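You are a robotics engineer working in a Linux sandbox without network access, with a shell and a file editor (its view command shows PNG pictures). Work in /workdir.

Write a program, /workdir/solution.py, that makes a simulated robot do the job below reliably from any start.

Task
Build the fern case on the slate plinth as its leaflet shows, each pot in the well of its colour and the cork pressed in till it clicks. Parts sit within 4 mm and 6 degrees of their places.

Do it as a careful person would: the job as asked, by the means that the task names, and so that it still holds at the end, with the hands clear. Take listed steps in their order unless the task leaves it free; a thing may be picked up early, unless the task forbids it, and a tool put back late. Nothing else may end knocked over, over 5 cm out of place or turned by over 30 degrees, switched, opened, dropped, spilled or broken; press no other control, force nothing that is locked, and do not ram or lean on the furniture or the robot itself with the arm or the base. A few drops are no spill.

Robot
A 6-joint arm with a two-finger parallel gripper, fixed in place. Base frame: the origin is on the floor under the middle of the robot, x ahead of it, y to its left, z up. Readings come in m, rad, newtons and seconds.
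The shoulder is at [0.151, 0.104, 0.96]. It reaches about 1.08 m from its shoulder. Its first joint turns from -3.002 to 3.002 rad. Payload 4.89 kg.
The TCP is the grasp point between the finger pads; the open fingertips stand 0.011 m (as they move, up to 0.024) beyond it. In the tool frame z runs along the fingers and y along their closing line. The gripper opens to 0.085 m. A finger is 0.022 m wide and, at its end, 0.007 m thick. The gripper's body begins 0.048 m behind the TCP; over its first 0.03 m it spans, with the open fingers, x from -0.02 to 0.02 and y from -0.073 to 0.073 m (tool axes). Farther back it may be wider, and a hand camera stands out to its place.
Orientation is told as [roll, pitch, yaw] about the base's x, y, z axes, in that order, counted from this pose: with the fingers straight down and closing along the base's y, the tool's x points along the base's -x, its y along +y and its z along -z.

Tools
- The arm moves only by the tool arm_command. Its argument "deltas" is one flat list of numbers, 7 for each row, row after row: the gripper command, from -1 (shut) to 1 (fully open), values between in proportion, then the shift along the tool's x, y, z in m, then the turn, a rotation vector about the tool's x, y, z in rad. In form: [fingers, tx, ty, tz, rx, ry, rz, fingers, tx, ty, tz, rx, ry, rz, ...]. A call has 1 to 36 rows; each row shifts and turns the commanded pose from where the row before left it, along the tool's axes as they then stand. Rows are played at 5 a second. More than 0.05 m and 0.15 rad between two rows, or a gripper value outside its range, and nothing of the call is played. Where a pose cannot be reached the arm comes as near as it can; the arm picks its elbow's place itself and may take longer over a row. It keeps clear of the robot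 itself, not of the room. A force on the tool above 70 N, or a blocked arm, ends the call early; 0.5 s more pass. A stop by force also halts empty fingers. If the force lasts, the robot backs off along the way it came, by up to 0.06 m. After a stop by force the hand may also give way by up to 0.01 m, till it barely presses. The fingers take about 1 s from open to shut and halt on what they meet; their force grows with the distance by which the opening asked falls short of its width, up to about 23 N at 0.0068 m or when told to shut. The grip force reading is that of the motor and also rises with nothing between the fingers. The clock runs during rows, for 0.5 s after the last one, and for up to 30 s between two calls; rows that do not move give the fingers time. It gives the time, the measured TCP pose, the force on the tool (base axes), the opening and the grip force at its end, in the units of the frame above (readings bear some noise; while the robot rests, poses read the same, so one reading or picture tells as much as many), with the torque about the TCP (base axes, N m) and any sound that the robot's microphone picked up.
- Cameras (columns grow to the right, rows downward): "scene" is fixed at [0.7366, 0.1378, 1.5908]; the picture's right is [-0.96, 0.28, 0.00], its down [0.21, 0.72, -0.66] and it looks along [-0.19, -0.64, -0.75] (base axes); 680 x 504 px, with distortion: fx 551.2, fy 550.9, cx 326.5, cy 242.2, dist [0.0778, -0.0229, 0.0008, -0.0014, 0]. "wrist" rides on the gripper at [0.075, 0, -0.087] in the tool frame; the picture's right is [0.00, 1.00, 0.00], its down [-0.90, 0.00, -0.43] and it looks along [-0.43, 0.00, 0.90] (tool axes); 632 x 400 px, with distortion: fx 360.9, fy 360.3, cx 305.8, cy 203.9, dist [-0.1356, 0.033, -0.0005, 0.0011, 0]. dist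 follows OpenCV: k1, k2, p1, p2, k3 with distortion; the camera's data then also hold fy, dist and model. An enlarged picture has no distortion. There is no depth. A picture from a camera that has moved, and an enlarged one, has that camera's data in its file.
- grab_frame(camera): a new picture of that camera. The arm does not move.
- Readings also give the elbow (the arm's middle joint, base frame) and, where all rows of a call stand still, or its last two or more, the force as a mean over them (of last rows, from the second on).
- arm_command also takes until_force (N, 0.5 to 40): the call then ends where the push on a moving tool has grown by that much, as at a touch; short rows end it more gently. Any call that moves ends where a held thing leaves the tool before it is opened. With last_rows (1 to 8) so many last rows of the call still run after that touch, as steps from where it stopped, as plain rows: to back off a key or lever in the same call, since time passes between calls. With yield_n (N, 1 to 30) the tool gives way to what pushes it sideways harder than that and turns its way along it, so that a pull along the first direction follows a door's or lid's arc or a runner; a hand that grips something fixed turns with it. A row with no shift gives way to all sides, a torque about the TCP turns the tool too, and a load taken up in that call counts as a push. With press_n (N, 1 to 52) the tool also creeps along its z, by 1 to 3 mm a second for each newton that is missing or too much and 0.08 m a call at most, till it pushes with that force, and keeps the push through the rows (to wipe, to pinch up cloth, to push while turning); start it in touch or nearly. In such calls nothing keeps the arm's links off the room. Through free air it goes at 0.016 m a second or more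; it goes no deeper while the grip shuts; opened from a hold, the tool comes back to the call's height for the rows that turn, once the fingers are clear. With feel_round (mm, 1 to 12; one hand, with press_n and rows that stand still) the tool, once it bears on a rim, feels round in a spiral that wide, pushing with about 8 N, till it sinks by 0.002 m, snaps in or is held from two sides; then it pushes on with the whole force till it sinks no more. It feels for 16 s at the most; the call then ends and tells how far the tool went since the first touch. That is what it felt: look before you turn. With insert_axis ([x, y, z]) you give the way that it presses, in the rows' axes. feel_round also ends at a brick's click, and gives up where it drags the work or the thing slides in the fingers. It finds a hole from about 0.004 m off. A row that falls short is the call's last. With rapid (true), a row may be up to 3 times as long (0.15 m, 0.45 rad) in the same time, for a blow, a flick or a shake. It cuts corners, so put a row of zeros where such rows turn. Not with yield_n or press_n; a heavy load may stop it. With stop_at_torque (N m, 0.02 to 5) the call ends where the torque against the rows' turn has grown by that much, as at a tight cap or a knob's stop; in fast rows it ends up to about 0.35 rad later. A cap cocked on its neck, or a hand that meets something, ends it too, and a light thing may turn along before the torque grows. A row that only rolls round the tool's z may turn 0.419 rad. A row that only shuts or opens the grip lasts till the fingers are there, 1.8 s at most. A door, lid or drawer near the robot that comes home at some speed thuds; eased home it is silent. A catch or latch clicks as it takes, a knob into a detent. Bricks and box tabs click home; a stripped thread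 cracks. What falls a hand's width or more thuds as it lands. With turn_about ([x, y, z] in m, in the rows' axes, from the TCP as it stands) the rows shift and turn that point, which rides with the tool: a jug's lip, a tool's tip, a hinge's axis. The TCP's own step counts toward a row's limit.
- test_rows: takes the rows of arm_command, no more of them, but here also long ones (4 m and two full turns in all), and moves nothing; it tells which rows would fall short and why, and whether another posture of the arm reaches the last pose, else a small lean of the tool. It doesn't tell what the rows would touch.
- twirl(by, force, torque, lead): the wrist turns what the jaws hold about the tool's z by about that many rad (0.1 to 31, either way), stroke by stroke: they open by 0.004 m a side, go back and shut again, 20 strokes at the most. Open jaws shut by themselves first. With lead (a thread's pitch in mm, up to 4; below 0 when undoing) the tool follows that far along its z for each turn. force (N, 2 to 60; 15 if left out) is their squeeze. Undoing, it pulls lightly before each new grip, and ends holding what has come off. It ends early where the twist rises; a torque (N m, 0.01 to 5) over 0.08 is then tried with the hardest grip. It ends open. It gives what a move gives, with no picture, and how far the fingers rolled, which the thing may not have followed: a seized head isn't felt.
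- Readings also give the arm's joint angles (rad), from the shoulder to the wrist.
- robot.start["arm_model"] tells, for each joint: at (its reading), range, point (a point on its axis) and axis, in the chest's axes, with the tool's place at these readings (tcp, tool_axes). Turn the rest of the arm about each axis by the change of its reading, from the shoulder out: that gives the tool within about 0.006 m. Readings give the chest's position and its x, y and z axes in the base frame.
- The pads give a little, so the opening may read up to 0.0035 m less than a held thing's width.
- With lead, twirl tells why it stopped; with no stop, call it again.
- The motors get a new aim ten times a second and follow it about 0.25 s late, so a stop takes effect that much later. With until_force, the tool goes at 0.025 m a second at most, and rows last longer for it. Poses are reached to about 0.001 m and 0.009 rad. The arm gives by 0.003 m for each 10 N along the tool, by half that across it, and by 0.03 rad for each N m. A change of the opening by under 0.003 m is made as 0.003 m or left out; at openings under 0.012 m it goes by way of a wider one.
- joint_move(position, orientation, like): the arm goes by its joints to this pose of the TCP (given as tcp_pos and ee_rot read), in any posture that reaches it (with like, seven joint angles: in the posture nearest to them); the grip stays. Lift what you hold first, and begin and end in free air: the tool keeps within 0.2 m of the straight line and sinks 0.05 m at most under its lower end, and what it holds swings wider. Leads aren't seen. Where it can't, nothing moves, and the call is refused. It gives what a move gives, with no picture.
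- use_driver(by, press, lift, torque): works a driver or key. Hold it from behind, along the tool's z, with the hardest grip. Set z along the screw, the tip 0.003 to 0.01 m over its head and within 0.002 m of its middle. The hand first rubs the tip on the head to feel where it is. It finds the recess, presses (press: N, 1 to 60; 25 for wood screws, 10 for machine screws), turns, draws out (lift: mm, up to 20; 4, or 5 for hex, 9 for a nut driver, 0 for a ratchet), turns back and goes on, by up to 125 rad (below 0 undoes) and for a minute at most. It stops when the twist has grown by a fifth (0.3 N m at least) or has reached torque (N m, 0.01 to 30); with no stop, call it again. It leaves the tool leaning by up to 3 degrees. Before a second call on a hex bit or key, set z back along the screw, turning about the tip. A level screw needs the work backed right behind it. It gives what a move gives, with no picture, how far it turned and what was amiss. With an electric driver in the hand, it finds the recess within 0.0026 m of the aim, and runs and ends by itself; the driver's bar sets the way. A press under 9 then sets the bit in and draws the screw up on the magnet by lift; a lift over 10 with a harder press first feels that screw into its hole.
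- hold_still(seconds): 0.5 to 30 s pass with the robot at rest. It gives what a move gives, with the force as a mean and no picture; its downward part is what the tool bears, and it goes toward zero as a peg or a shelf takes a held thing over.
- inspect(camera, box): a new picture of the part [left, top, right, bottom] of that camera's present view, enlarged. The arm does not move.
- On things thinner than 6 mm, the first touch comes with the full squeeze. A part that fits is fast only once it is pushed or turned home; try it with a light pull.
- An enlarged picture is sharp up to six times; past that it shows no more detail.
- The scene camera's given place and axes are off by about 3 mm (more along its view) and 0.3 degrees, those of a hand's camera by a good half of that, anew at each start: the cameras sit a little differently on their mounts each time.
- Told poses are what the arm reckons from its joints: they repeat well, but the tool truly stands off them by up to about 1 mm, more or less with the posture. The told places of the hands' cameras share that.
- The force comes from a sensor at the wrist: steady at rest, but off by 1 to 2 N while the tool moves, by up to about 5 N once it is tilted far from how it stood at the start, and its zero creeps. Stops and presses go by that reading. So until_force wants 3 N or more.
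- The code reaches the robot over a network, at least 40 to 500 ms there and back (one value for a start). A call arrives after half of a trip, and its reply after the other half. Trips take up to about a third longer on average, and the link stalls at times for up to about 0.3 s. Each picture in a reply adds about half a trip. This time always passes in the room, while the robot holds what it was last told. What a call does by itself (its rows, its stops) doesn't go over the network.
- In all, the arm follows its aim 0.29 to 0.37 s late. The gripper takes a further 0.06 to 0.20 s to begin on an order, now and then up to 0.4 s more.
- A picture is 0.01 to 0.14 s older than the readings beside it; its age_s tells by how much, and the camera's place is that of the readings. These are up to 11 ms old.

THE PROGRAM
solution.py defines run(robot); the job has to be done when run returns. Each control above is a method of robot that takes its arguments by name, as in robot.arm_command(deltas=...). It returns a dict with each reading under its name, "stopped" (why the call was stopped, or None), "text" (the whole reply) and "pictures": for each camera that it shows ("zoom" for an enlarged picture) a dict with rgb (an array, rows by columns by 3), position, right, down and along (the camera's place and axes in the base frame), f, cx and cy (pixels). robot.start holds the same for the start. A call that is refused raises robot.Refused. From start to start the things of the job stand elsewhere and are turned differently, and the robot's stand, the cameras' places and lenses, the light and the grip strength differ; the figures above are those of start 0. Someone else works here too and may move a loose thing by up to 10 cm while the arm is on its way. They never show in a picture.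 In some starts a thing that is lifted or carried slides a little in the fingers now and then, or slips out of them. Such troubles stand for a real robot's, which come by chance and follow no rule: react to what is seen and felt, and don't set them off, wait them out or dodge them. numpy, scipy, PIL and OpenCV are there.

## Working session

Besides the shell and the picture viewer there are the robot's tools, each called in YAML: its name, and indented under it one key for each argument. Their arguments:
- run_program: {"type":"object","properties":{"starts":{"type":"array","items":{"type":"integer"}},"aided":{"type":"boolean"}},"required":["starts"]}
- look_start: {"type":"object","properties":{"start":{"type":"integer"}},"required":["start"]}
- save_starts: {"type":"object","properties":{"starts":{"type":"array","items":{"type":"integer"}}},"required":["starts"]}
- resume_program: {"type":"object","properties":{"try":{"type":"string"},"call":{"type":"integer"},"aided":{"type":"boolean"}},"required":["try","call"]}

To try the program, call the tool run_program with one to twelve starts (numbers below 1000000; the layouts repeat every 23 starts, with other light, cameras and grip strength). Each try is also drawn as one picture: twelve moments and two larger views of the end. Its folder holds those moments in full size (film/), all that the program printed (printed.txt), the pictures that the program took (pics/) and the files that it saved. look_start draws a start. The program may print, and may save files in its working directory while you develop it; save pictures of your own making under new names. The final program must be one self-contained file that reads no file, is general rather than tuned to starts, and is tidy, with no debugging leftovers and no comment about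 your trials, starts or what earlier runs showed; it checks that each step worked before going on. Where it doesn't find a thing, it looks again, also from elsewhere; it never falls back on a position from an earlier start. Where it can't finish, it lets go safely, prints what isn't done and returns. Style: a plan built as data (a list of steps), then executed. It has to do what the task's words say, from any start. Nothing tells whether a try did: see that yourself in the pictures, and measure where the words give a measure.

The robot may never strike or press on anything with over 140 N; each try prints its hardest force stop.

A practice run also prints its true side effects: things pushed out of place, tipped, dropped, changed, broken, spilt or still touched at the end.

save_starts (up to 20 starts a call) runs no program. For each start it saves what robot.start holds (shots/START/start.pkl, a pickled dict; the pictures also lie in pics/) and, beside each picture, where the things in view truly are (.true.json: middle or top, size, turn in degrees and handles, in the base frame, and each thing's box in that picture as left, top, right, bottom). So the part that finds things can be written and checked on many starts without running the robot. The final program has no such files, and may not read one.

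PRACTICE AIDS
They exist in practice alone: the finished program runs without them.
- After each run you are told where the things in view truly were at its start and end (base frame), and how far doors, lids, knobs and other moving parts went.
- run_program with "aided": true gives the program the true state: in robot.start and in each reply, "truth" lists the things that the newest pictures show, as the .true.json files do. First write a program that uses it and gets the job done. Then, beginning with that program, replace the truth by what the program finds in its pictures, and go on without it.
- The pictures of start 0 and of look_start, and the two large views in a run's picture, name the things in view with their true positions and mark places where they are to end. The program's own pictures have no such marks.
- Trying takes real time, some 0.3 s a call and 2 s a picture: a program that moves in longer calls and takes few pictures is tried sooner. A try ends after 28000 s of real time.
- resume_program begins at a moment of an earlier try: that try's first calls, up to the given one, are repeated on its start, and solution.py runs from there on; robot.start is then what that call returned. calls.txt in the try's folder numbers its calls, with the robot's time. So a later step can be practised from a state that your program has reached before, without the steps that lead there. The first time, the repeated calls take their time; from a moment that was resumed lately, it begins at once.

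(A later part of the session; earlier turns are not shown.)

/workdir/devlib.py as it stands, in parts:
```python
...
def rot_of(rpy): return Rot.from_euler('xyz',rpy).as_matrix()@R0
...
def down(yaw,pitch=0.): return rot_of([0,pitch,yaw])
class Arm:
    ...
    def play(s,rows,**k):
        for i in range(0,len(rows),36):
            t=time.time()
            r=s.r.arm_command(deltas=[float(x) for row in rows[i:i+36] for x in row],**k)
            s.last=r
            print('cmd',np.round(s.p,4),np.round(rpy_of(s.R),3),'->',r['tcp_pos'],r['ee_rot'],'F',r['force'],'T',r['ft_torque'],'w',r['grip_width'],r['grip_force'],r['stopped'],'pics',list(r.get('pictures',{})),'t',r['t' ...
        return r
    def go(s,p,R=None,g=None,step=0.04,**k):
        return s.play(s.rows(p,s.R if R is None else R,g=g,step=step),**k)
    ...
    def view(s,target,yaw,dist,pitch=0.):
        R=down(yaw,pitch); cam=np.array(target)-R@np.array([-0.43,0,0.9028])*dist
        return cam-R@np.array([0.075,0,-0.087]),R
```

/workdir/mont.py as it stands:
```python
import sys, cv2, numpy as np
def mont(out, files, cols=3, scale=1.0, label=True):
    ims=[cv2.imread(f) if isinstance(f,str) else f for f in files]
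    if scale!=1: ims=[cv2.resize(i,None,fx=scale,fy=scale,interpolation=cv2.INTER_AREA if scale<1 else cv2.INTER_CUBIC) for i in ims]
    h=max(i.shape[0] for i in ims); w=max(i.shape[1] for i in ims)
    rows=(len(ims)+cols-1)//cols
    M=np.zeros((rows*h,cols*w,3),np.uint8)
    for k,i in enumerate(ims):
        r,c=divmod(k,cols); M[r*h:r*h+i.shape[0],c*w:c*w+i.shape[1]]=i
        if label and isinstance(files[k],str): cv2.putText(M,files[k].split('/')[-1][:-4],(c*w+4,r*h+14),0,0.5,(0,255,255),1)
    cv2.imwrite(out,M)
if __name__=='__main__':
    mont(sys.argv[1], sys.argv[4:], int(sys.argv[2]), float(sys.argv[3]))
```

View /workdir/tmp/a.png

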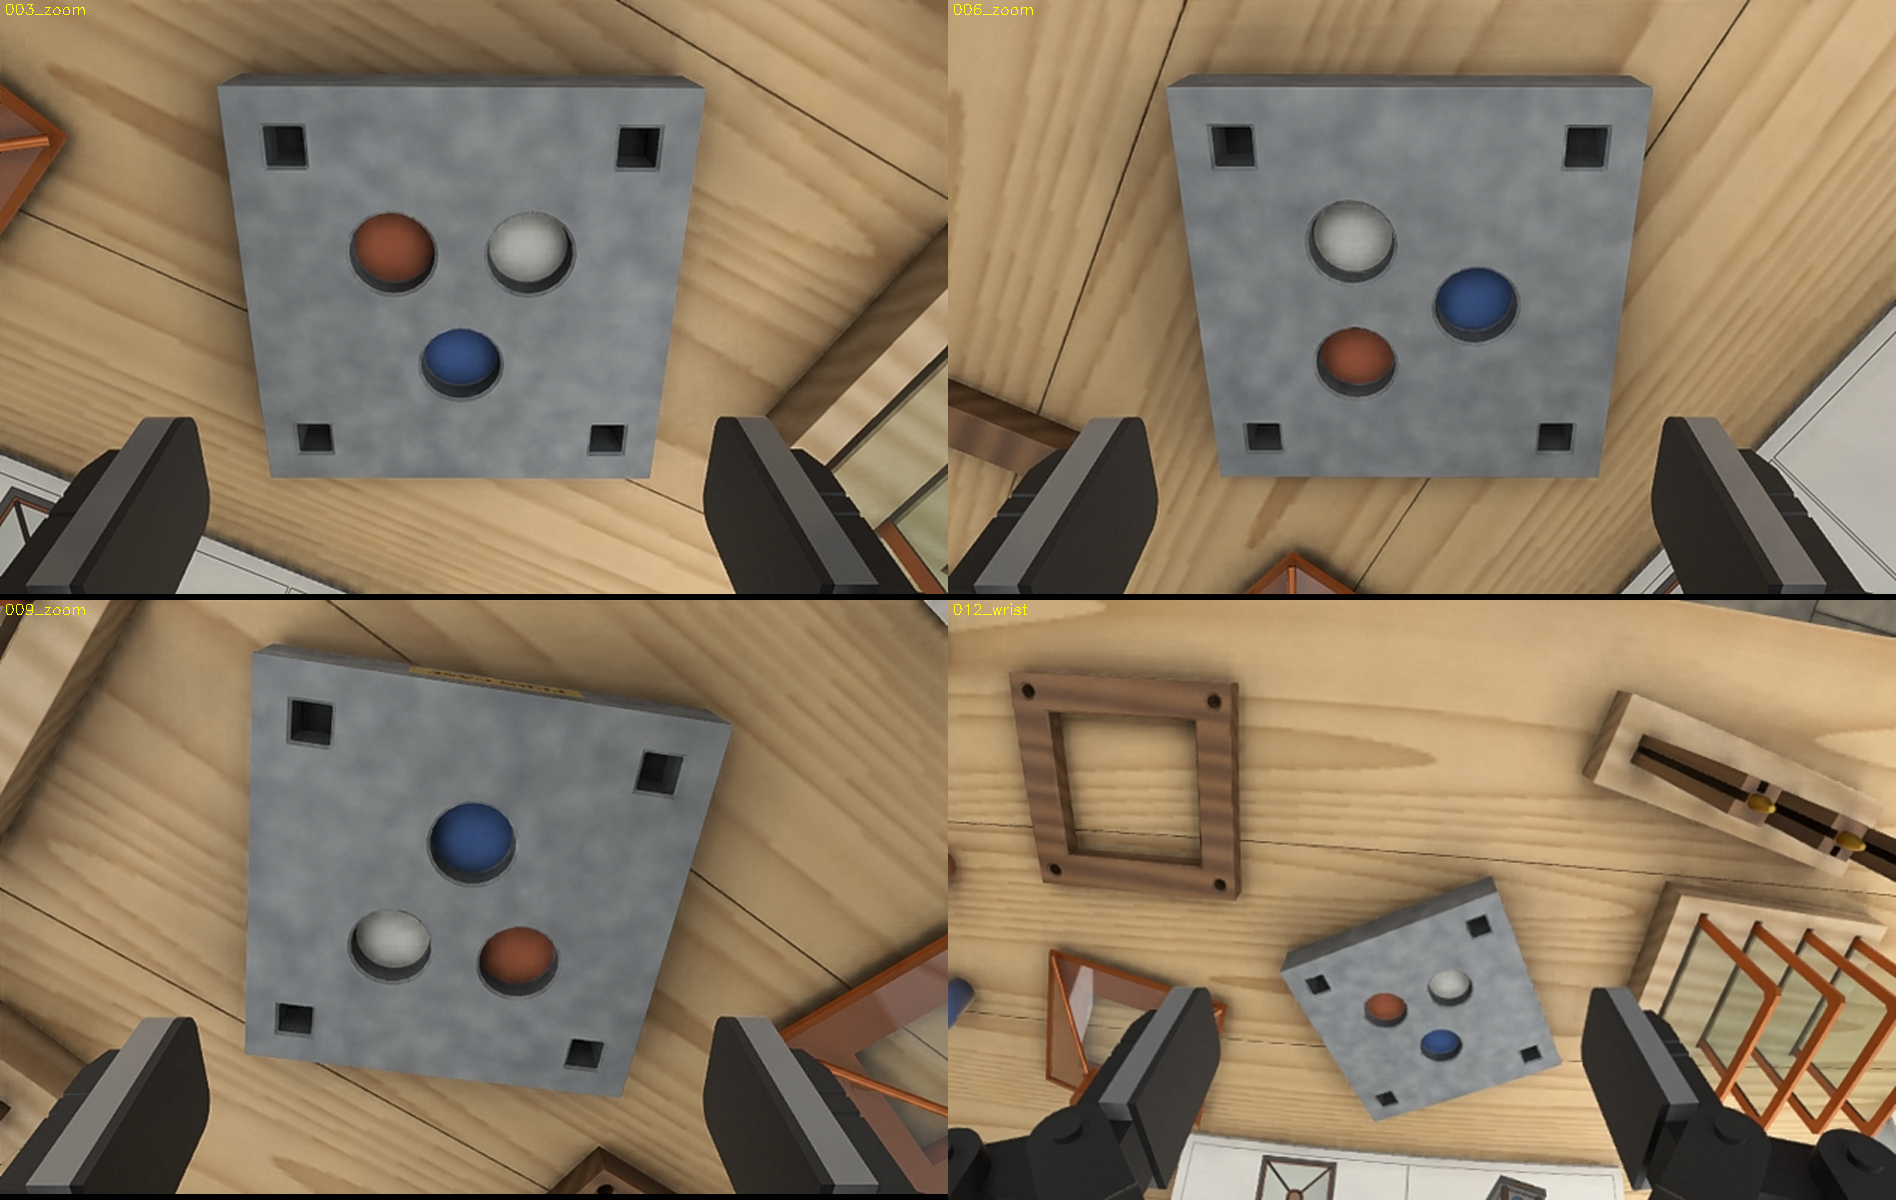

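```bash
cd /workdir; cat >> devlib.py <<'EOF'
def project(p,X):
    X=np.atleast_2d(X)-np.array(p['position']); z=X@np.array(p['along']); x=X@np.array(p['right'])/z; y=X@np.array(p['down'])/z
    if 'dist' in p:
        k1,k2,p1,p2,k3=p['dist']; r2=x*x+y*y; d=1+k1*r2+k2*r2*r2+k3*r2**3
        x,y=x*d+2*p1*x*y+p2*(r2+2*x*x), y*d+p1*(r2+2*y*y)+2*p2*x*y
    return np.c_[p['f']*x+p['cx'],p.get('fy',p['f'])*y+p['cy']]
def wristcam(a):
    w=dict(a.r.start['pictures']['wrist']); p=np.array(a.last['tcp_pos']); R=rot_of(a.last['ee_rot'])
    w['position']=p+R@[0.075,0,-0.087]; w['right']=R@[0,1,0]; w['down']=R@[-0.9028,0,-0.43]; w['along']=R@[-0.43,0,0.9028]
    return w
def zoom(a,cam,X,r):
    p=wristcam(a) if cam=='wrist' else a.r.start['pictures']['scene']
    u,v=project(p,X)[0]; h=r*p['f']/((np.array(X)-p['position'])@p['along'])
    H,W=p['rgb'].shape[:2]; w=h*W/H
    b=[int(max(0,u-w)),int(max(0,v-h)),int(min(W,u+w)),int(min(H,v+h))]
    try: return a.r.inspect(camera=cam,box=b)
    except Exception as e: print('zoom refused',b,e)
def truth(robot,name): return [t for t in robot.start['truth'] if t['name']==name]
EOF
cat > solution.py <<'EOF'
import sys; sys.path.insert(0,'/workdir')
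from devlib import *
def run(robot):
    a=Arm(robot)
    a.go([0.45,-0.3,1.05])
    def look(c,yaw,dist,r,pitch=0):
        p,R=a.view(c,yaw,dist,pitch)
        a.go([a.p[0],a.p[1],max(a.p[2],0.96)]); a.go([p[0],p[1],max(p[2],0.96)],R); a.go(p); a.play([[a.g,0,0,0,0,0,0]]*2)
        zoom(a,'wrist',c,r)
    c=np.array([0.641,-0.497,0.77])
    for yaw in (1.27,-0.3,-1.87):
        look(c,yaw,0.24,0.095); zoom(a,'wrist',c,0.045)
        zoom(a,'scene',a.p+[0,0,0.08],0.12)
    look(c,-3.44,0.24,0.095); zoom(a,'wrist',c,0.045); zoom(a,'scene',a.p+[0,0,0.08],0.12)
    a.go(a.p+[0,0,0.05],down(-2))
    # posts
    look([0.577,-0.273,0.88],-1.01,0.17,0.02,0.44); zoom(a,'wrist',[0.619,-0.247,0.88],0.02)
    look([0.577,-0.273,0.88],0.56,0.17,0.02,0.)
    look([0.641,-0.233,0.84],-1.01,0.25,0.09,0.)
    look([0.641,-0.233,0.84],0.3,0.26,0.09,0.)
    # panes
    look([0.736,-0.34,0.82],0.7,0.22,0.07,0.);
    look([0.786,-0.296,0.82],-0.85,0.25,0.1,0.);
    # frame
    look([0.385,-0.539,0.756],-0.8,0.22,0.085,0.3);
    look([0.385,-0.539,0.756],-2.37,0.22,0.085,0.);
    # roof
    look([0.516,-0.716,0.78],-1.05,0.24,0.09,0.); zoom(a,'wrist',[0.516,-0.716,0.81],0.025)
    look([0.516,-0.716,0.78],-1.8,0.24,0.09,-0.5); zoom(a,'wrist',[0.516,-0.716,0.81],0.025)
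    for c in ([0.314,-0.705,0.775],[0.223,-0.572,0.775],[0.384,-0.801,0.775]):
        look(c,-1.9,0.2,0.045,0.)
        look(c,-1.4,0.22,0.045,-0.6)
    look([0.352,-0.875,0.753],-1.6,0.22,0.025,-0.1)
    look([0.352,-0.875,0.753],-1.9,0.22,0.025,-0.6)
    a.go(a.p+[0,0,0.1])
EOF
```

```text
(no output)
```

run_program:
  starts: [0]
  aided: true

```text
start 0: the program ran to its end; ended at 171 s after 124 calls; force stops 0; side effects: none; picture: runs/004_start0/film.png
truly, at the start (base frame, m): slate plinth middle [0.641, -0.497, 0.755], turned 73.0 degrees; fern pot middle [0.314, -0.705, 0.778], turned -166.0 degrees; nerve plant pot middle [0.223, -0.572, 0.778], turned 168.0 degrees; moss pot middle [0.384, -0.801, 0.769], turned 151.0 degrees; corner post middle [0.704, -0.194, 0.819], turned -58.0 degrees; corner post middle [0.662, -0.22, 0.819], turned -148.0 degrees; corner post middle [0.619, -0.247, 0.819], turned -148.0 degrees; corner post middle [0.577, -0.273, 0.819], turned 122.0 degrees; clear pane middle [0.835, -0.252, 0.803], turned -49.0 degrees; clear pane middle [0.802, -0.281, 0.803], turned -49.0 degrees; clear pane middle [0.769, -0.311, 0.803], turned -49.0 degrees; clear pane middle [0.736, -0.34, 0.803], turned -49.0 degrees; oak frame middle [0.385, -0.539, 0.748], turned -136.0 degrees; glazed roof middle [0.516, -0.716, 0.78], turned -150.0 degrees; vent cork middle [0.352, -0.875, 0.753], turned -35.0 degrees; post holder middle [0.641, -0.233, 0.753], turned -148.0 degrees
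truly, at the end (base frame, m): slate plinth middle [0.641, -0.497, 0.755], turned 73.0 degrees; fern pot middle [0.314, -0.705, 0.778], turned -166.0 degrees; nerve plant pot middle [0.223, -0.572, 0.778], turned 168.0 degrees; moss pot middle [0.384, -0.801, 0.769], turned 151.0 degrees; corner post middle [0.704, -0.194, 0.819], turned -58.0 degrees; corner post middle [0.662, -0.22, 0.819], turned -148.0 degrees; corner post middle [0.619, -0.247, 0.819], turned -148.0 degrees; corner post middle [0.577, -0.273, 0.819], turned 122.0 degrees; clear pane middle [0.835, -0.252, 0.803], turned -49.0 degrees; clear pane middle [0.802, -0.281, 0.803], turned -49.0 degrees; clear pane middle [0.769, -0.311, 0.803], turned -49.0 degrees; clear pane middle [0.736, -0.34, 0.803], turned -49.0 degrees; oak frame middle [0.385, -0.539, 0.748], turned -136.0 degrees; glazed roof middle [0.476, -0.766, 0.78], turned -151.0 degrees; vent cork middle [0.352, -0.875, 0.753], turned -35.0 degrees
, -0.7915, 0.8693] [-0.002, 0.0, -1.895] F [0.8, 0.3, 0.3] T [-0.05, 0.12, 0.0] w 0.0853 0.0 None pics [] t 148.4 real 0.8
cmd [ 0.3876 -0.7906  0.96  ] [ 0.   0.  -1.9] -> [0.389, -0.7912, 0.9609] [-0.002, 0.0, -1.895] F [0.5, 0.1, -0.3] T [-0.03, 0.06, 0.0] w 0.0853 0.0 None pics [] t 150.4 real 0.6
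cmd [ 0.3705 -0.723   0.96  ] [ 0.  -0.6 -1.4] -> [0.3726, -0.7232, 0.9613] [-0.002, -0.605, -1.396] F [1.0, 0.0, -1.3] T [-0.11, 0.12, -0.13] w 0.0853 0.1 None pics [] t 152.5 real 0.8
cmd [ 0.3705 -0.723   0.8561] [ 0.  -0.6 -1.4] -> [0.3723, -0.7239, 0.8569] [0.0, -0.604, -1.398] F [1.0, 0.3, -0.6] T [-0.11, 0.14, -0.14] w 0.0853 0.1 None pics [] t 153.9 real 0.8
cmd [ 0.3705 -0.723   0.8561] [ 0.  -0.6 -1.4] -> [0.3723, -0.7238, 0.857] [0.0, -0.602, -1.398] F [1.1, 0.5, -1.3] T [-0.18, 0.16, -0.13] w 0.0853 0.2 None pics [] t 155.2 real 0.4
cmd [ 0.3705 -0.723   0.96  ] [ 0.  -0.6 -1.4] -> [0.3724, -0.7238, 0.9607] [0.0, -0.602, -1.398] F [0.4, 0.9, -1.0] T [-0.21, 0.07, -0.11] w 0.0853 0.1 None pics [] t 157.2 real 0.5
cmd [ 0.3529 -0.8444  0.96  ] [ 0.  -0.1 -1.6] -> [0.355, -0.8447, 0.9606] [0.0, -0.105, -1.601] F [-0.1, 0.7, -0.7] T [-0.12, 0.01, 0.0] w 0.0853 0.1 None pics [] t 159.1 real 0.6
cmd [ 0.3529 -0.8444  0.8621] [ 0.  -0.1 -1.6] -> [0.3552, -0.8445, 0.8625] [0.0, -0.105, -1.599] F [0.1, -0.1, -0.3] T [-0.01, 0.01, -0.01] w 0.0853 0.1 None pics [] t 160.7 real 0.7
cmd [ 0.3529 -0.8444  0.8621] [ 0.  -0.1 -1.6] -> [0.3552, -0.8445, 0.8626] [0.0, -0.107, -1.599] F [0.3, 0.3, -0.4] T [-0.06, 0.03, 0.0] w 0.0853 0.2 None pics [] t 162.0 real 0.4
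cmd [ 0.3529 -0.8444  0.96  ] [ 0.  -0.1 -1.6] -> [0.3554, -0.8447, 0.9611] [0.0, -0.107, -1.599] F [0.5, 0.3, -1.0] T [-0.06, 0.07, 0.0] w 0.0853 0.1 None pics [] t 164.0 real 0.5
cmd [ 0.3776 -0.8001  0.96  ] [ 0.  -0.6 -1.9] -> [0.3796, -0.8006, 0.961] [0.005, -0.602, -1.897] F [1.1, 0.7, -1.1] T [-0.18, 0.16, -0.1] w 0.0853 0.1 None pics [] t 165.9 real 1.2
cmd [ 0.3776 -0.8001  0.8341] [ 0.  -0.6 -1.9] -> [0.3793, -0.8006, 0.8348] [0.004, -0.604, -1.897] F [1.6, 0.6, -0.6] T [-0.14, 0.21, -0.13] w 0.0853 0.1 None pics [] t 167.6 real 0.8
cmd [ 0.3776 -0.8001  0.8341] [ 0.  -0.6 -1.9] -> [0.3793, -0.8006, 0.835] [0.004, -0.604, -1.897] F [1.4, 0.6, -0.7] T [-0.15, 0.2, -0.12] w 0.0853 0.2 None pics [] t 168.8 real 0.4
cmd [ 0.3776 -0.8001  0.9341] [ 0.  -0.6 -1.9] -> [0.3794, -0.8004, 0.9349] [0.003, -0.602, -1.897] F [1.8, 0.5, -1.0] T [-0.17, 0.26, -0.17] w 0.0853 0.0 None pics [] t 170.8 real 0.8
```

```bash
cd /workdir; P=runs/004_start0/pics; ls $P/*zoom.png | wc -l; F=($P/*zoom.png); python3 mont.py tmp/a.png 3 1 ${F[@]:0:12}; python3 mont.py tmp/b.png 3 1 ${F[@]:12:9};  python3 mont.py tmp/c.png 3 1 ${F[@]:21:12}; cut -c1-150 runs/004_start0/printed.txt | head -70
```

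```text
33
cmd [ 0.45 -0.3   1.05] [0. 0. 0.] -> [0.4501, -0.3007, 1.05] [0.002, 0.0, 0.0] F [-0.4, -0.1, -0.4] T [0.0, -0.06, 0.0] w 0.0853 0.0 None pics [] t 1
cmd [ 0.45 -0.3   1.05] [0. 0. 0.] -> [0.45, -0.3001, 1.0497] [0.0, 0.0, 0.0] F [0.0, 0.1, -0.1] T [-0.02, 0.01, 0.0] w 0.0853 0.0 None pics [] t 2.7 
cmd [ 0.6326 -0.5239  0.96  ] [0.   0.   1.27] -> [0.6333, -0.5236, 0.9606] [0.005, -0.006, 1.274] F [-0.3, 0.0, -0.3] T [-0.01, -0.05, -0.01] w 0.085
cmd [ 0.6326 -0.5239  0.8997] [0.   0.   1.27] -> [0.6335, -0.5239, 0.9] [0.0, 0.0, 1.27] F [-0.1, -0.5, -0.6] T [0.04, -0.02, 0.01] w 0.0853 0.1 None
cmd [ 0.6326 -0.5239  0.8997] [0.   0.   1.27] -> [0.6333, -0.5235, 0.9002] [-0.002, 0.002, 1.27] F [-0.1, 0.0, -0.3] T [-0.01, -0.01, 0.01] w 0.0853 
cmd [ 0.6326 -0.5239  0.96  ] [0.   0.   1.27] -> [0.6327, -0.524, 0.9597] [-0.002, 0.002, 1.27] F [-0.4, -0.5, -0.2] T [0.08, -0.07, 0.01] w 0.0853 0
cmd [ 0.6141 -0.4887  0.96  ] [ 0.   0.  -0.3] -> [0.6149, -0.4884, 0.9598] [0.0, -0.002, -0.3] F [-0.4, -0.4, 0.1] T [0.06, -0.07, 0.01] w 0.0853 0.1
cmd [ 0.6141 -0.4887  0.8997] [ 0.   0.  -0.3] -> [0.6146, -0.4888, 0.8999] [0.0, -0.002, -0.298] F [-0.2, 0.5, 0.1] T [-0.07, -0.02, 0.0] w 0.0853 0.
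cmd [ 0.6141 -0.4887  0.8997] [ 0.   0.  -0.3] -> [0.6145, -0.4886, 0.8999] [0.0, -0.002, -0.298] F [0.0, 0.3, -0.1] T [-0.05, 0.01, 0.01] w 0.0853 0.
cmd [ 0.6141 -0.4887  0.96  ] [ 0.   0.  -0.3] -> [0.6142, -0.4879, 0.9599] [0.0, -0.002, -0.298] F [0.0, 0.1, -0.4] T [-0.01, 0.01, 0.01] w 0.0853 0.
cmd [ 0.6493 -0.4701  0.96  ] [ 0.    0.   -1.87] -> [0.6499, -0.4695, 0.96] [0.0, -0.003, -1.871] F [-0.5, 0.0, -0.3] T [-0.01, -0.07, 0.01] w 0.0853
cmd [ 0.6493 -0.4701  0.8997] [ 0.    0.   -1.87] -> [0.6497, -0.4699, 0.9002] [0.0, -0.004, -1.868] F [0.2, 0.0, 0.1] T [0.01, 0.02, 0.02] w 0.0853 0
cmd [ 0.6493 -0.4701  0.8997] [ 0.    0.   -1.87] -> [0.6496, -0.4698, 0.9002] [0.002, -0.004, -1.868] F [-0.3, -0.1, 0.3] T [0.01, -0.05, 0.02] w 0.0
cmd [ 0.6493 -0.4701  0.96  ] [ 0.    0.   -1.87] -> [0.6494, -0.4694, 0.9605] [0.002, -0.004, -1.868] F [-0.4, 0.4, -0.3] T [-0.05, -0.06, 0.0] w 0.0
cmd [ 0.668  -0.5053  0.96  ] [0.    0.    2.843] -> [0.668, -0.5048, 0.9599] [0.002, 0.0, 2.841] F [-0.5, 0.2, 0.0] T [-0.02, -0.08, 0.0] w 0.0853 0.
cmd [ 0.668  -0.5053  0.8997] [0.    0.    2.843] -> [0.6685, -0.5051, 0.9001] [0.002, 0.0, 2.843] F [-0.3, 0.3, 0.4] T [-0.05, -0.06, 0.02] w 0.0853 
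cmd [ 0.668  -0.5053  0.8997] [0.    0.    2.843] -> [0.6684, -0.505, 0.9] [0.002, 0.0, 2.843] F [-0.3, 0.0, 0.7] T [-0.01, -0.04, 0.01] w 0.0853 0.2 
cmd [ 0.668  -0.5053  0.9497] [ 0.  0. -2.] -> [0.6684, -0.5045, 0.9501] [0.002, -0.002, -1.997] F [0.2, 0.8, 0.0] T [-0.12, 0.02, -0.01] w 0.0853 0.0
cmd [ 0.668  -0.5053  0.96  ] [ 0.  0. -2.] -> [0.6683, -0.5046, 0.9604] [0.002, -0.003, -1.997] F [-0.5, 0.2, -0.5] T [-0.03, -0.08, -0.01] w 0.0853 
cmd [ 0.593  -0.2984  0.96  ] [ 0.    0.44 -1.01] -> [0.5932, -0.2984, 0.9608] [0.0, 0.441, -1.005] F [-0.1, 0.1, 0.9] T [-0.05, -0.1, 0.05] w 0.0853 
cmd [ 0.593  -0.2984  0.9393] [ 0.    0.44 -1.01] -> [0.593, -0.2989, 0.9394] [-0.002, 0.445, -1.007] F [0.1, 0.0, 0.8] T [-0.01, -0.06, 0.07] w 0.085
cmd [ 0.593  -0.2984  0.9393] [ 0.    0.44 -1.01] -> [0.5931, -0.2989, 0.9396] [-0.002, 0.444, -1.007] F [-0.3, 0.0, 0.8] T [-0.02, -0.1, 0.05] w 0.08
cmd [ 0.593  -0.2984  0.96  ] [ 0.    0.44 -1.01] -> [0.593, -0.2988, 0.9603] [0.0, 0.442, -1.009] F [0.4, 0.5, -0.1] T [-0.04, 0.03, 0.09] w 0.0853 0
cmd [ 0.5786 -0.272   0.96  ] [0.   0.   0.56] -> [0.578, -0.2719, 0.961] [-0.002, 0.002, 0.566] F [0.0, -0.1, 0.0] T [0.02, -0.01, 0.0] w 0.0853 0.0 
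cmd [ 0.5786 -0.272   0.9465] [0.   0.   0.56] -> [0.5782, -0.2721, 0.9467] [-0.002, 0.003, 0.564] F [0.2, 0.5, 0.5] T [-0.08, 0.03, 0.02] w 0.0853 0.
cmd [ 0.5786 -0.272   0.9465] [0.   0.   0.56] -> [0.5782, -0.2721, 0.9468] [-0.002, 0.003, 0.564] F [-0.1, 0.3, 0.6] T [-0.04, 0.0, 0.01] w 0.0853 0.
cmd [ 0.5786 -0.272   0.96  ] [0.   0.   0.56] -> [0.5783, -0.2718, 0.9604] [-0.004, 0.003, 0.564] F [0.2, 0.4, -0.6] T [-0.05, 0.02, -0.01] w 0.0853 
cmd [ 0.6237 -0.2055  0.9787] [ 0.    0.   -1.01] -> [0.6238, -0.2058, 0.9791] [0.0, 0.007, -1.005] F [-0.2, -0.1, -0.3] T [0.01, -0.03, 0.01] w 0.085
cmd [ 0.6237 -0.2055  0.9787] [ 0.    0.   -1.01] -> [0.6238, -0.206, 0.9791] [0.0, 0.005, -1.004] F [-0.2, 0.5, -0.1] T [-0.06, -0.03, 0.0] w 0.0853 
cmd [ 0.6237 -0.2055  0.9787] [ 0.    0.   -1.01] -> [0.6238, -0.206, 0.9791] [0.0, 0.005, -1.004] F [-0.4, 0.0, -0.6] T [0.01, -0.07, 0.0] w 0.0853 0
cmd [ 0.6237 -0.2055  0.9787] [ 0.    0.   -1.01] -> [0.6238, -0.206, 0.9791] [0.0, 0.005, -1.004] F [0.1, 0.0, -0.2] T [0.01, 0.01, 0.01] w 0.0853 0.
cmd [ 0.6058 -0.2439  0.9877] [0.  0.  0.3] -> [0.6059, -0.2436, 0.9871] [0.004, 0.0, 0.304] F [-0.3, 0.5, -0.4] T [-0.06, -0.04, 0.0] w 0.0853 0.1 No
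cmd [ 0.6058 -0.2439  0.9877] [0.  0.  0.3] -> [0.606, -0.2434, 0.9872] [0.004, 0.0, 0.3] F [0.2, 0.4, -0.2] T [-0.07, 0.02, 0.01] w 0.0853 0.1 None p
cmd [ 0.6058 -0.2439  0.9877] [0.  0.  0.3] -> [0.606, -0.2434, 0.9872] [0.004, 0.0, 0.3] F [0.1, 0.5, -0.1] T [-0.08, 0.0, 0.0] w 0.0853 0.2 None pic
cmd [ 0.6058 -0.2439  0.9877] [0.  0.  0.3] -> [0.606, -0.2434, 0.9872] [0.004, 0.0, 0.3] F [0.2, 0.5, -0.3] T [-0.09, 0.02, 0.0] w 0.0853 0.0 None pi
cmd [ 0.721  -0.3526  0.96  ] [0.  0.  0.7] -> [0.7216, -0.3524, 0.9594] [0.005, -0.001, 0.702] F [-0.1, 0.4, 0.1] T [-0.06, -0.03, 0.01] w 0.0853 0.1
cmd [ 0.721  -0.3526  0.9316] [0.  0.  0.7] -> [0.7212, -0.352, 0.9309] [0.002, -0.004, 0.7] F [-0.2, 0.2, 0.0] T [-0.02, -0.04, 0.01] w 0.0853 0.0 No
cmd [ 0.721  -0.3526  0.9316] [0.  0.  0.7] -> [0.7212, -0.352, 0.9313] [0.002, -0.004, 0.7] F [-0.1, 0.7, 0.2] T [-0.09, -0.03, -0.01] w 0.0853 0.0 N
cmd [ 0.721  -0.3526  0.96  ] [0.  0.  0.7] -> [0.7214, -0.3521, 0.9594] [0.002, -0.004, 0.7] F [0.0, 0.3, -0.3] T [-0.04, -0.02, -0.01] w 0.0853 0.0 
cmd [ 0.7646 -0.2716  0.96  ] [ 0.    0.   -0.85] -> [0.7649, -0.2712, 0.9596] [-0.003, 0.0, -0.848] F [-0.1, 0.5, -0.3] T [-0.09, -0.01, 0.0] w 0.085
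cmd [ 0.7646 -0.2716  0.9587] [ 0.    0.   -0.85] -> [0.7644, -0.2711, 0.9585] [-0.004, 0.0, -0.847] F [-0.4, 0.1, -0.5] T [-0.03, -0.06, 0.0] w 0.085
cmd [ 0.7646 -0.2716  0.9587] [ 0.    0.   -0.85] -> [0.7644, -0.271, 0.9585] [-0.004, 0.0, -0.847] F [-0.3, 0.3, -0.4] T [-0.06, -0.04, 0.0] w 0.0853
cmd [ 0.7646 -0.2716  0.96  ] [ 0.    0.   -0.85] -> [0.7646, -0.2712, 0.9598] [-0.004, 0.0, -0.847] F [0.0, 0.2, -0.2] T [-0.04, -0.01, 0.01] w 0.085
cmd [ 0.3949 -0.5492  0.96  ] [ 0.   0.3 -0.8] -> [0.3953, -0.5499, 0.9599] [-0.002, 0.302, -0.799] F [0.2, 0.7, 0.1] T [-0.09, 0.02, 0.07] w 0.0853 0
cmd [ 0.3949 -0.5492  0.8684] [ 0.   0.3 -0.8] -> [0.3955, -0.5497, 0.8688] [0.0, 0.302, -0.799] F [0.1, 0.4, -0.2] T [-0.04, -0.02, 0.07] w 0.0853 0.
cmd [ 0.3949 -0.5492  0.8684] [ 0.   0.3 -0.8] -> [0.3954, -0.5495, 0.8687] [0.0, 0.3, -0.799] F [-0.3, 0.6, 0.5] T [-0.08, -0.09, 0.06] w 0.0853 0.1 
cmd [ 0.3949 -0.5492  0.96  ] [ 0.   0.3 -0.8] -> [0.3953, -0.5493, 0.9604] [0.0, 0.299, -0.799] F [0.1, 0.5, 0.0] T [-0.05, 0.0, 0.06] w 0.0853 0.1 N
cmd [ 0.399  -0.5253  0.96  ] [ 0.    0.   -2.37] -> [0.3996, -0.5262, 0.9607] [0.0, -0.002, -2.368] F [-0.2, 0.0, -0.7] T [0.0, -0.03, 0.01] w 0.0853
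cmd [ 0.399  -0.5253  0.8676] [ 0.    0.   -2.37] -> [0.3996, -0.5255, 0.8678] [-0.002, -0.002, -2.365] F [0.4, 0.6, -0.1] T [-0.1, 0.07, 0.01] w 0.08
cmd [ 0.399  -0.5253  0.8676] [ 0.    0.   -2.37] -> [0.3996, -0.5255, 0.8682] [0.0, -0.002, -2.365] F [0.2, 0.7, 0.2] T [-0.09, 0.03, 0.01] w 0.0853 
cmd [ 0.399  -0.5253  0.96  ] [ 0.    0.   -2.37] -> [0.3999, -0.5254, 0.9612] [0.0, -0.003, -2.365] F [-0.1, 0.8, -0.4] T [-0.1, -0.02, 0.0] w 0.0853
cmd [ 0.502  -0.6915  0.96  ] [ 0.    0.   -1.05] -> [0.503, -0.6915, 0.9601] [-0.002, 0.005, -1.044] F [0.3, 0.6, -0.2] T [-0.09, 0.05, 0.0] w 0.0853
cmd [ 0.502  -0.6915  0.9097] [ 0.    0.   -1.05] -> [0.503, -0.6914, 0.9097] [-0.002, -0.002, -1.047] F [0.7, 0.0, 0.4] T [-0.01, 0.1, 0.0] w 0.0853 
cmd [ 0.502  -0.6915  0.9097] [ 0.    0.   -1.05] -> [0.503, -0.6915, 0.9101] [-0.002, -0.004, -1.047] F [0.2, -0.1, -0.2] T [0.01, 0.01, 0.02] w 0.08
cmd [ 0.502  -0.6915  0.96  ] [ 0.    0.   -1.05] -> [0.5029, -0.6915, 0.9602] [-0.002, -0.004, -1.047] F [0.8, 0.4, -0.1] T [-0.05, 0.11, -0.01] w 0.
cmd [ 0.5357 -0.6314  0.96  ] [ 0.  -0.5 -1.8] -> [0.5361, -0.6308, 0.9608] [0.002, -0.505, -1.801] F [1.0, 0.5, -0.7] T [-0.12, 0.14, -0.1] w 0.0853 
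cmd [ 0.5357 -0.6314  0.8803] [ 0.  -0.5 -1.8] -> [0.5365, -0.6315, 0.8809] [0.0, -0.503, -1.798] F [1.0, 0.7, -0.4] T [-0.13, 0.14, -0.07] w 0.0853 0
cmd [ 0.5357 -0.6314  0.8803] [ 0.  -0.5 -1.8] -> [0.5364, -0.6314, 0.8808] [0.0, -0.503, -1.798] F [1.2, 0.6, -0.4] T [-0.12, 0.18, -0.1] w 0.0853 0.
cmd [ 0.5357 -0.6314  0.96  ] [ 0.  -0.5 -1.8] -> [0.5363, -0.6313, 0.9608] [0.0, -0.503, -1.798] F [0.9, 1.0, -0.9] T [-0.22, 0.15, -0.09] w 0.0853 0
cmd [ 0.3176 -0.6946  0.96  ] [ 0.   0.  -1.9] -> [0.3194, -0.6958, 0.961] [0.002, -0.002, -1.899] F [0.3, 0.0, -0.5] T [-0.01, 0.04, 0.0] w 0.0853 0.
cmd [ 0.3176 -0.6946  0.8686] [ 0.   0.  -1.9] -> [0.3185, -0.695, 0.8692] [0.002, -0.002, -1.899] F [0.3, 0.5, 0.0] T [-0.08, 0.04, 0.01] w 0.0853 0.
cmd [ 0.3176 -0.6946  0.8686] [ 0.   0.  -1.9] -> [0.3186, -0.695, 0.8691] [0.002, -0.002, -1.899] F [0.0, 0.4, -0.1] T [-0.07, 0.0, 0.01] w 0.0853 0.
cmd [ 0.3176 -0.6946  0.96  ] [ 0.   0.  -1.9] -> [0.3184, -0.6952, 0.9605] [0.002, -0.004, -1.899] F [0.5, -0.1, -0.4] T [0.02, 0.08, -0.01] w 0.0853
cmd [ 0.3005 -0.627   0.96  ] [ 0.  -0.6 -1.4] -> [0.3017, -0.6277, 0.9605] [-0.003, -0.604, -1.391] F [1.1, 0.3, -0.5] T [-0.11, 0.18, -0.15] w 0.085
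cmd [ 0.3005 -0.627   0.8561] [ 0.  -0.6 -1.4] -> [0.3013, -0.628, 0.8561] [-0.004, -0.602, -1.395] F [1.2, 0.2, -1.3] T [-0.14, 0.18, -0.17] w 0.0853
cmd [ 0.3005 -0.627   0.8561] [ 0.  -0.6 -1.4] -> [0.3017, -0.6278, 0.8564] [-0.004, -0.602, -1.395] F [1.2, 0.4, -1.2] T [-0.16, 0.17, -0.16] w 0.085
cmd [ 0.3005 -0.627   0.96  ] [ 0.  -0.6 -1.4] -> [0.3016, -0.6279, 0.9606] [-0.003, -0.6, -1.394] F [0.6, 0.4, -1.1] T [-0.16, 0.11, -0.12] w 0.0853 
cmd [ 0.2266 -0.5616  0.96  ] [ 0.   0.  -1.9] -> [0.227, -0.562, 0.9607] [0.0, -0.002, -1.897] F [0.3, 0.1, -0.3] T [-0.01, 0.03, 0.0] w 0.0853 0.0 N
cmd [ 0.2266 -0.5616  0.8686] [ 0.   0.  -1.9] -> [0.2274, -0.563, 0.8689] [-0.002, 0.0, -1.896] F [-0.2, 0.0, -0.3] T [0.0, -0.02, 0.02] w 0.0853 0.2
cmd [ 0.2266 -0.5616  0.8686] [ 0.   0.  -1.9] -> [0.2273, -0.5631, 0.8692] [0.0, 0.0, -1.896] F [0.2, 0.0, -0.5] T [0.0, 0.04, 0.02] w 0.0853 0.1 Non
```

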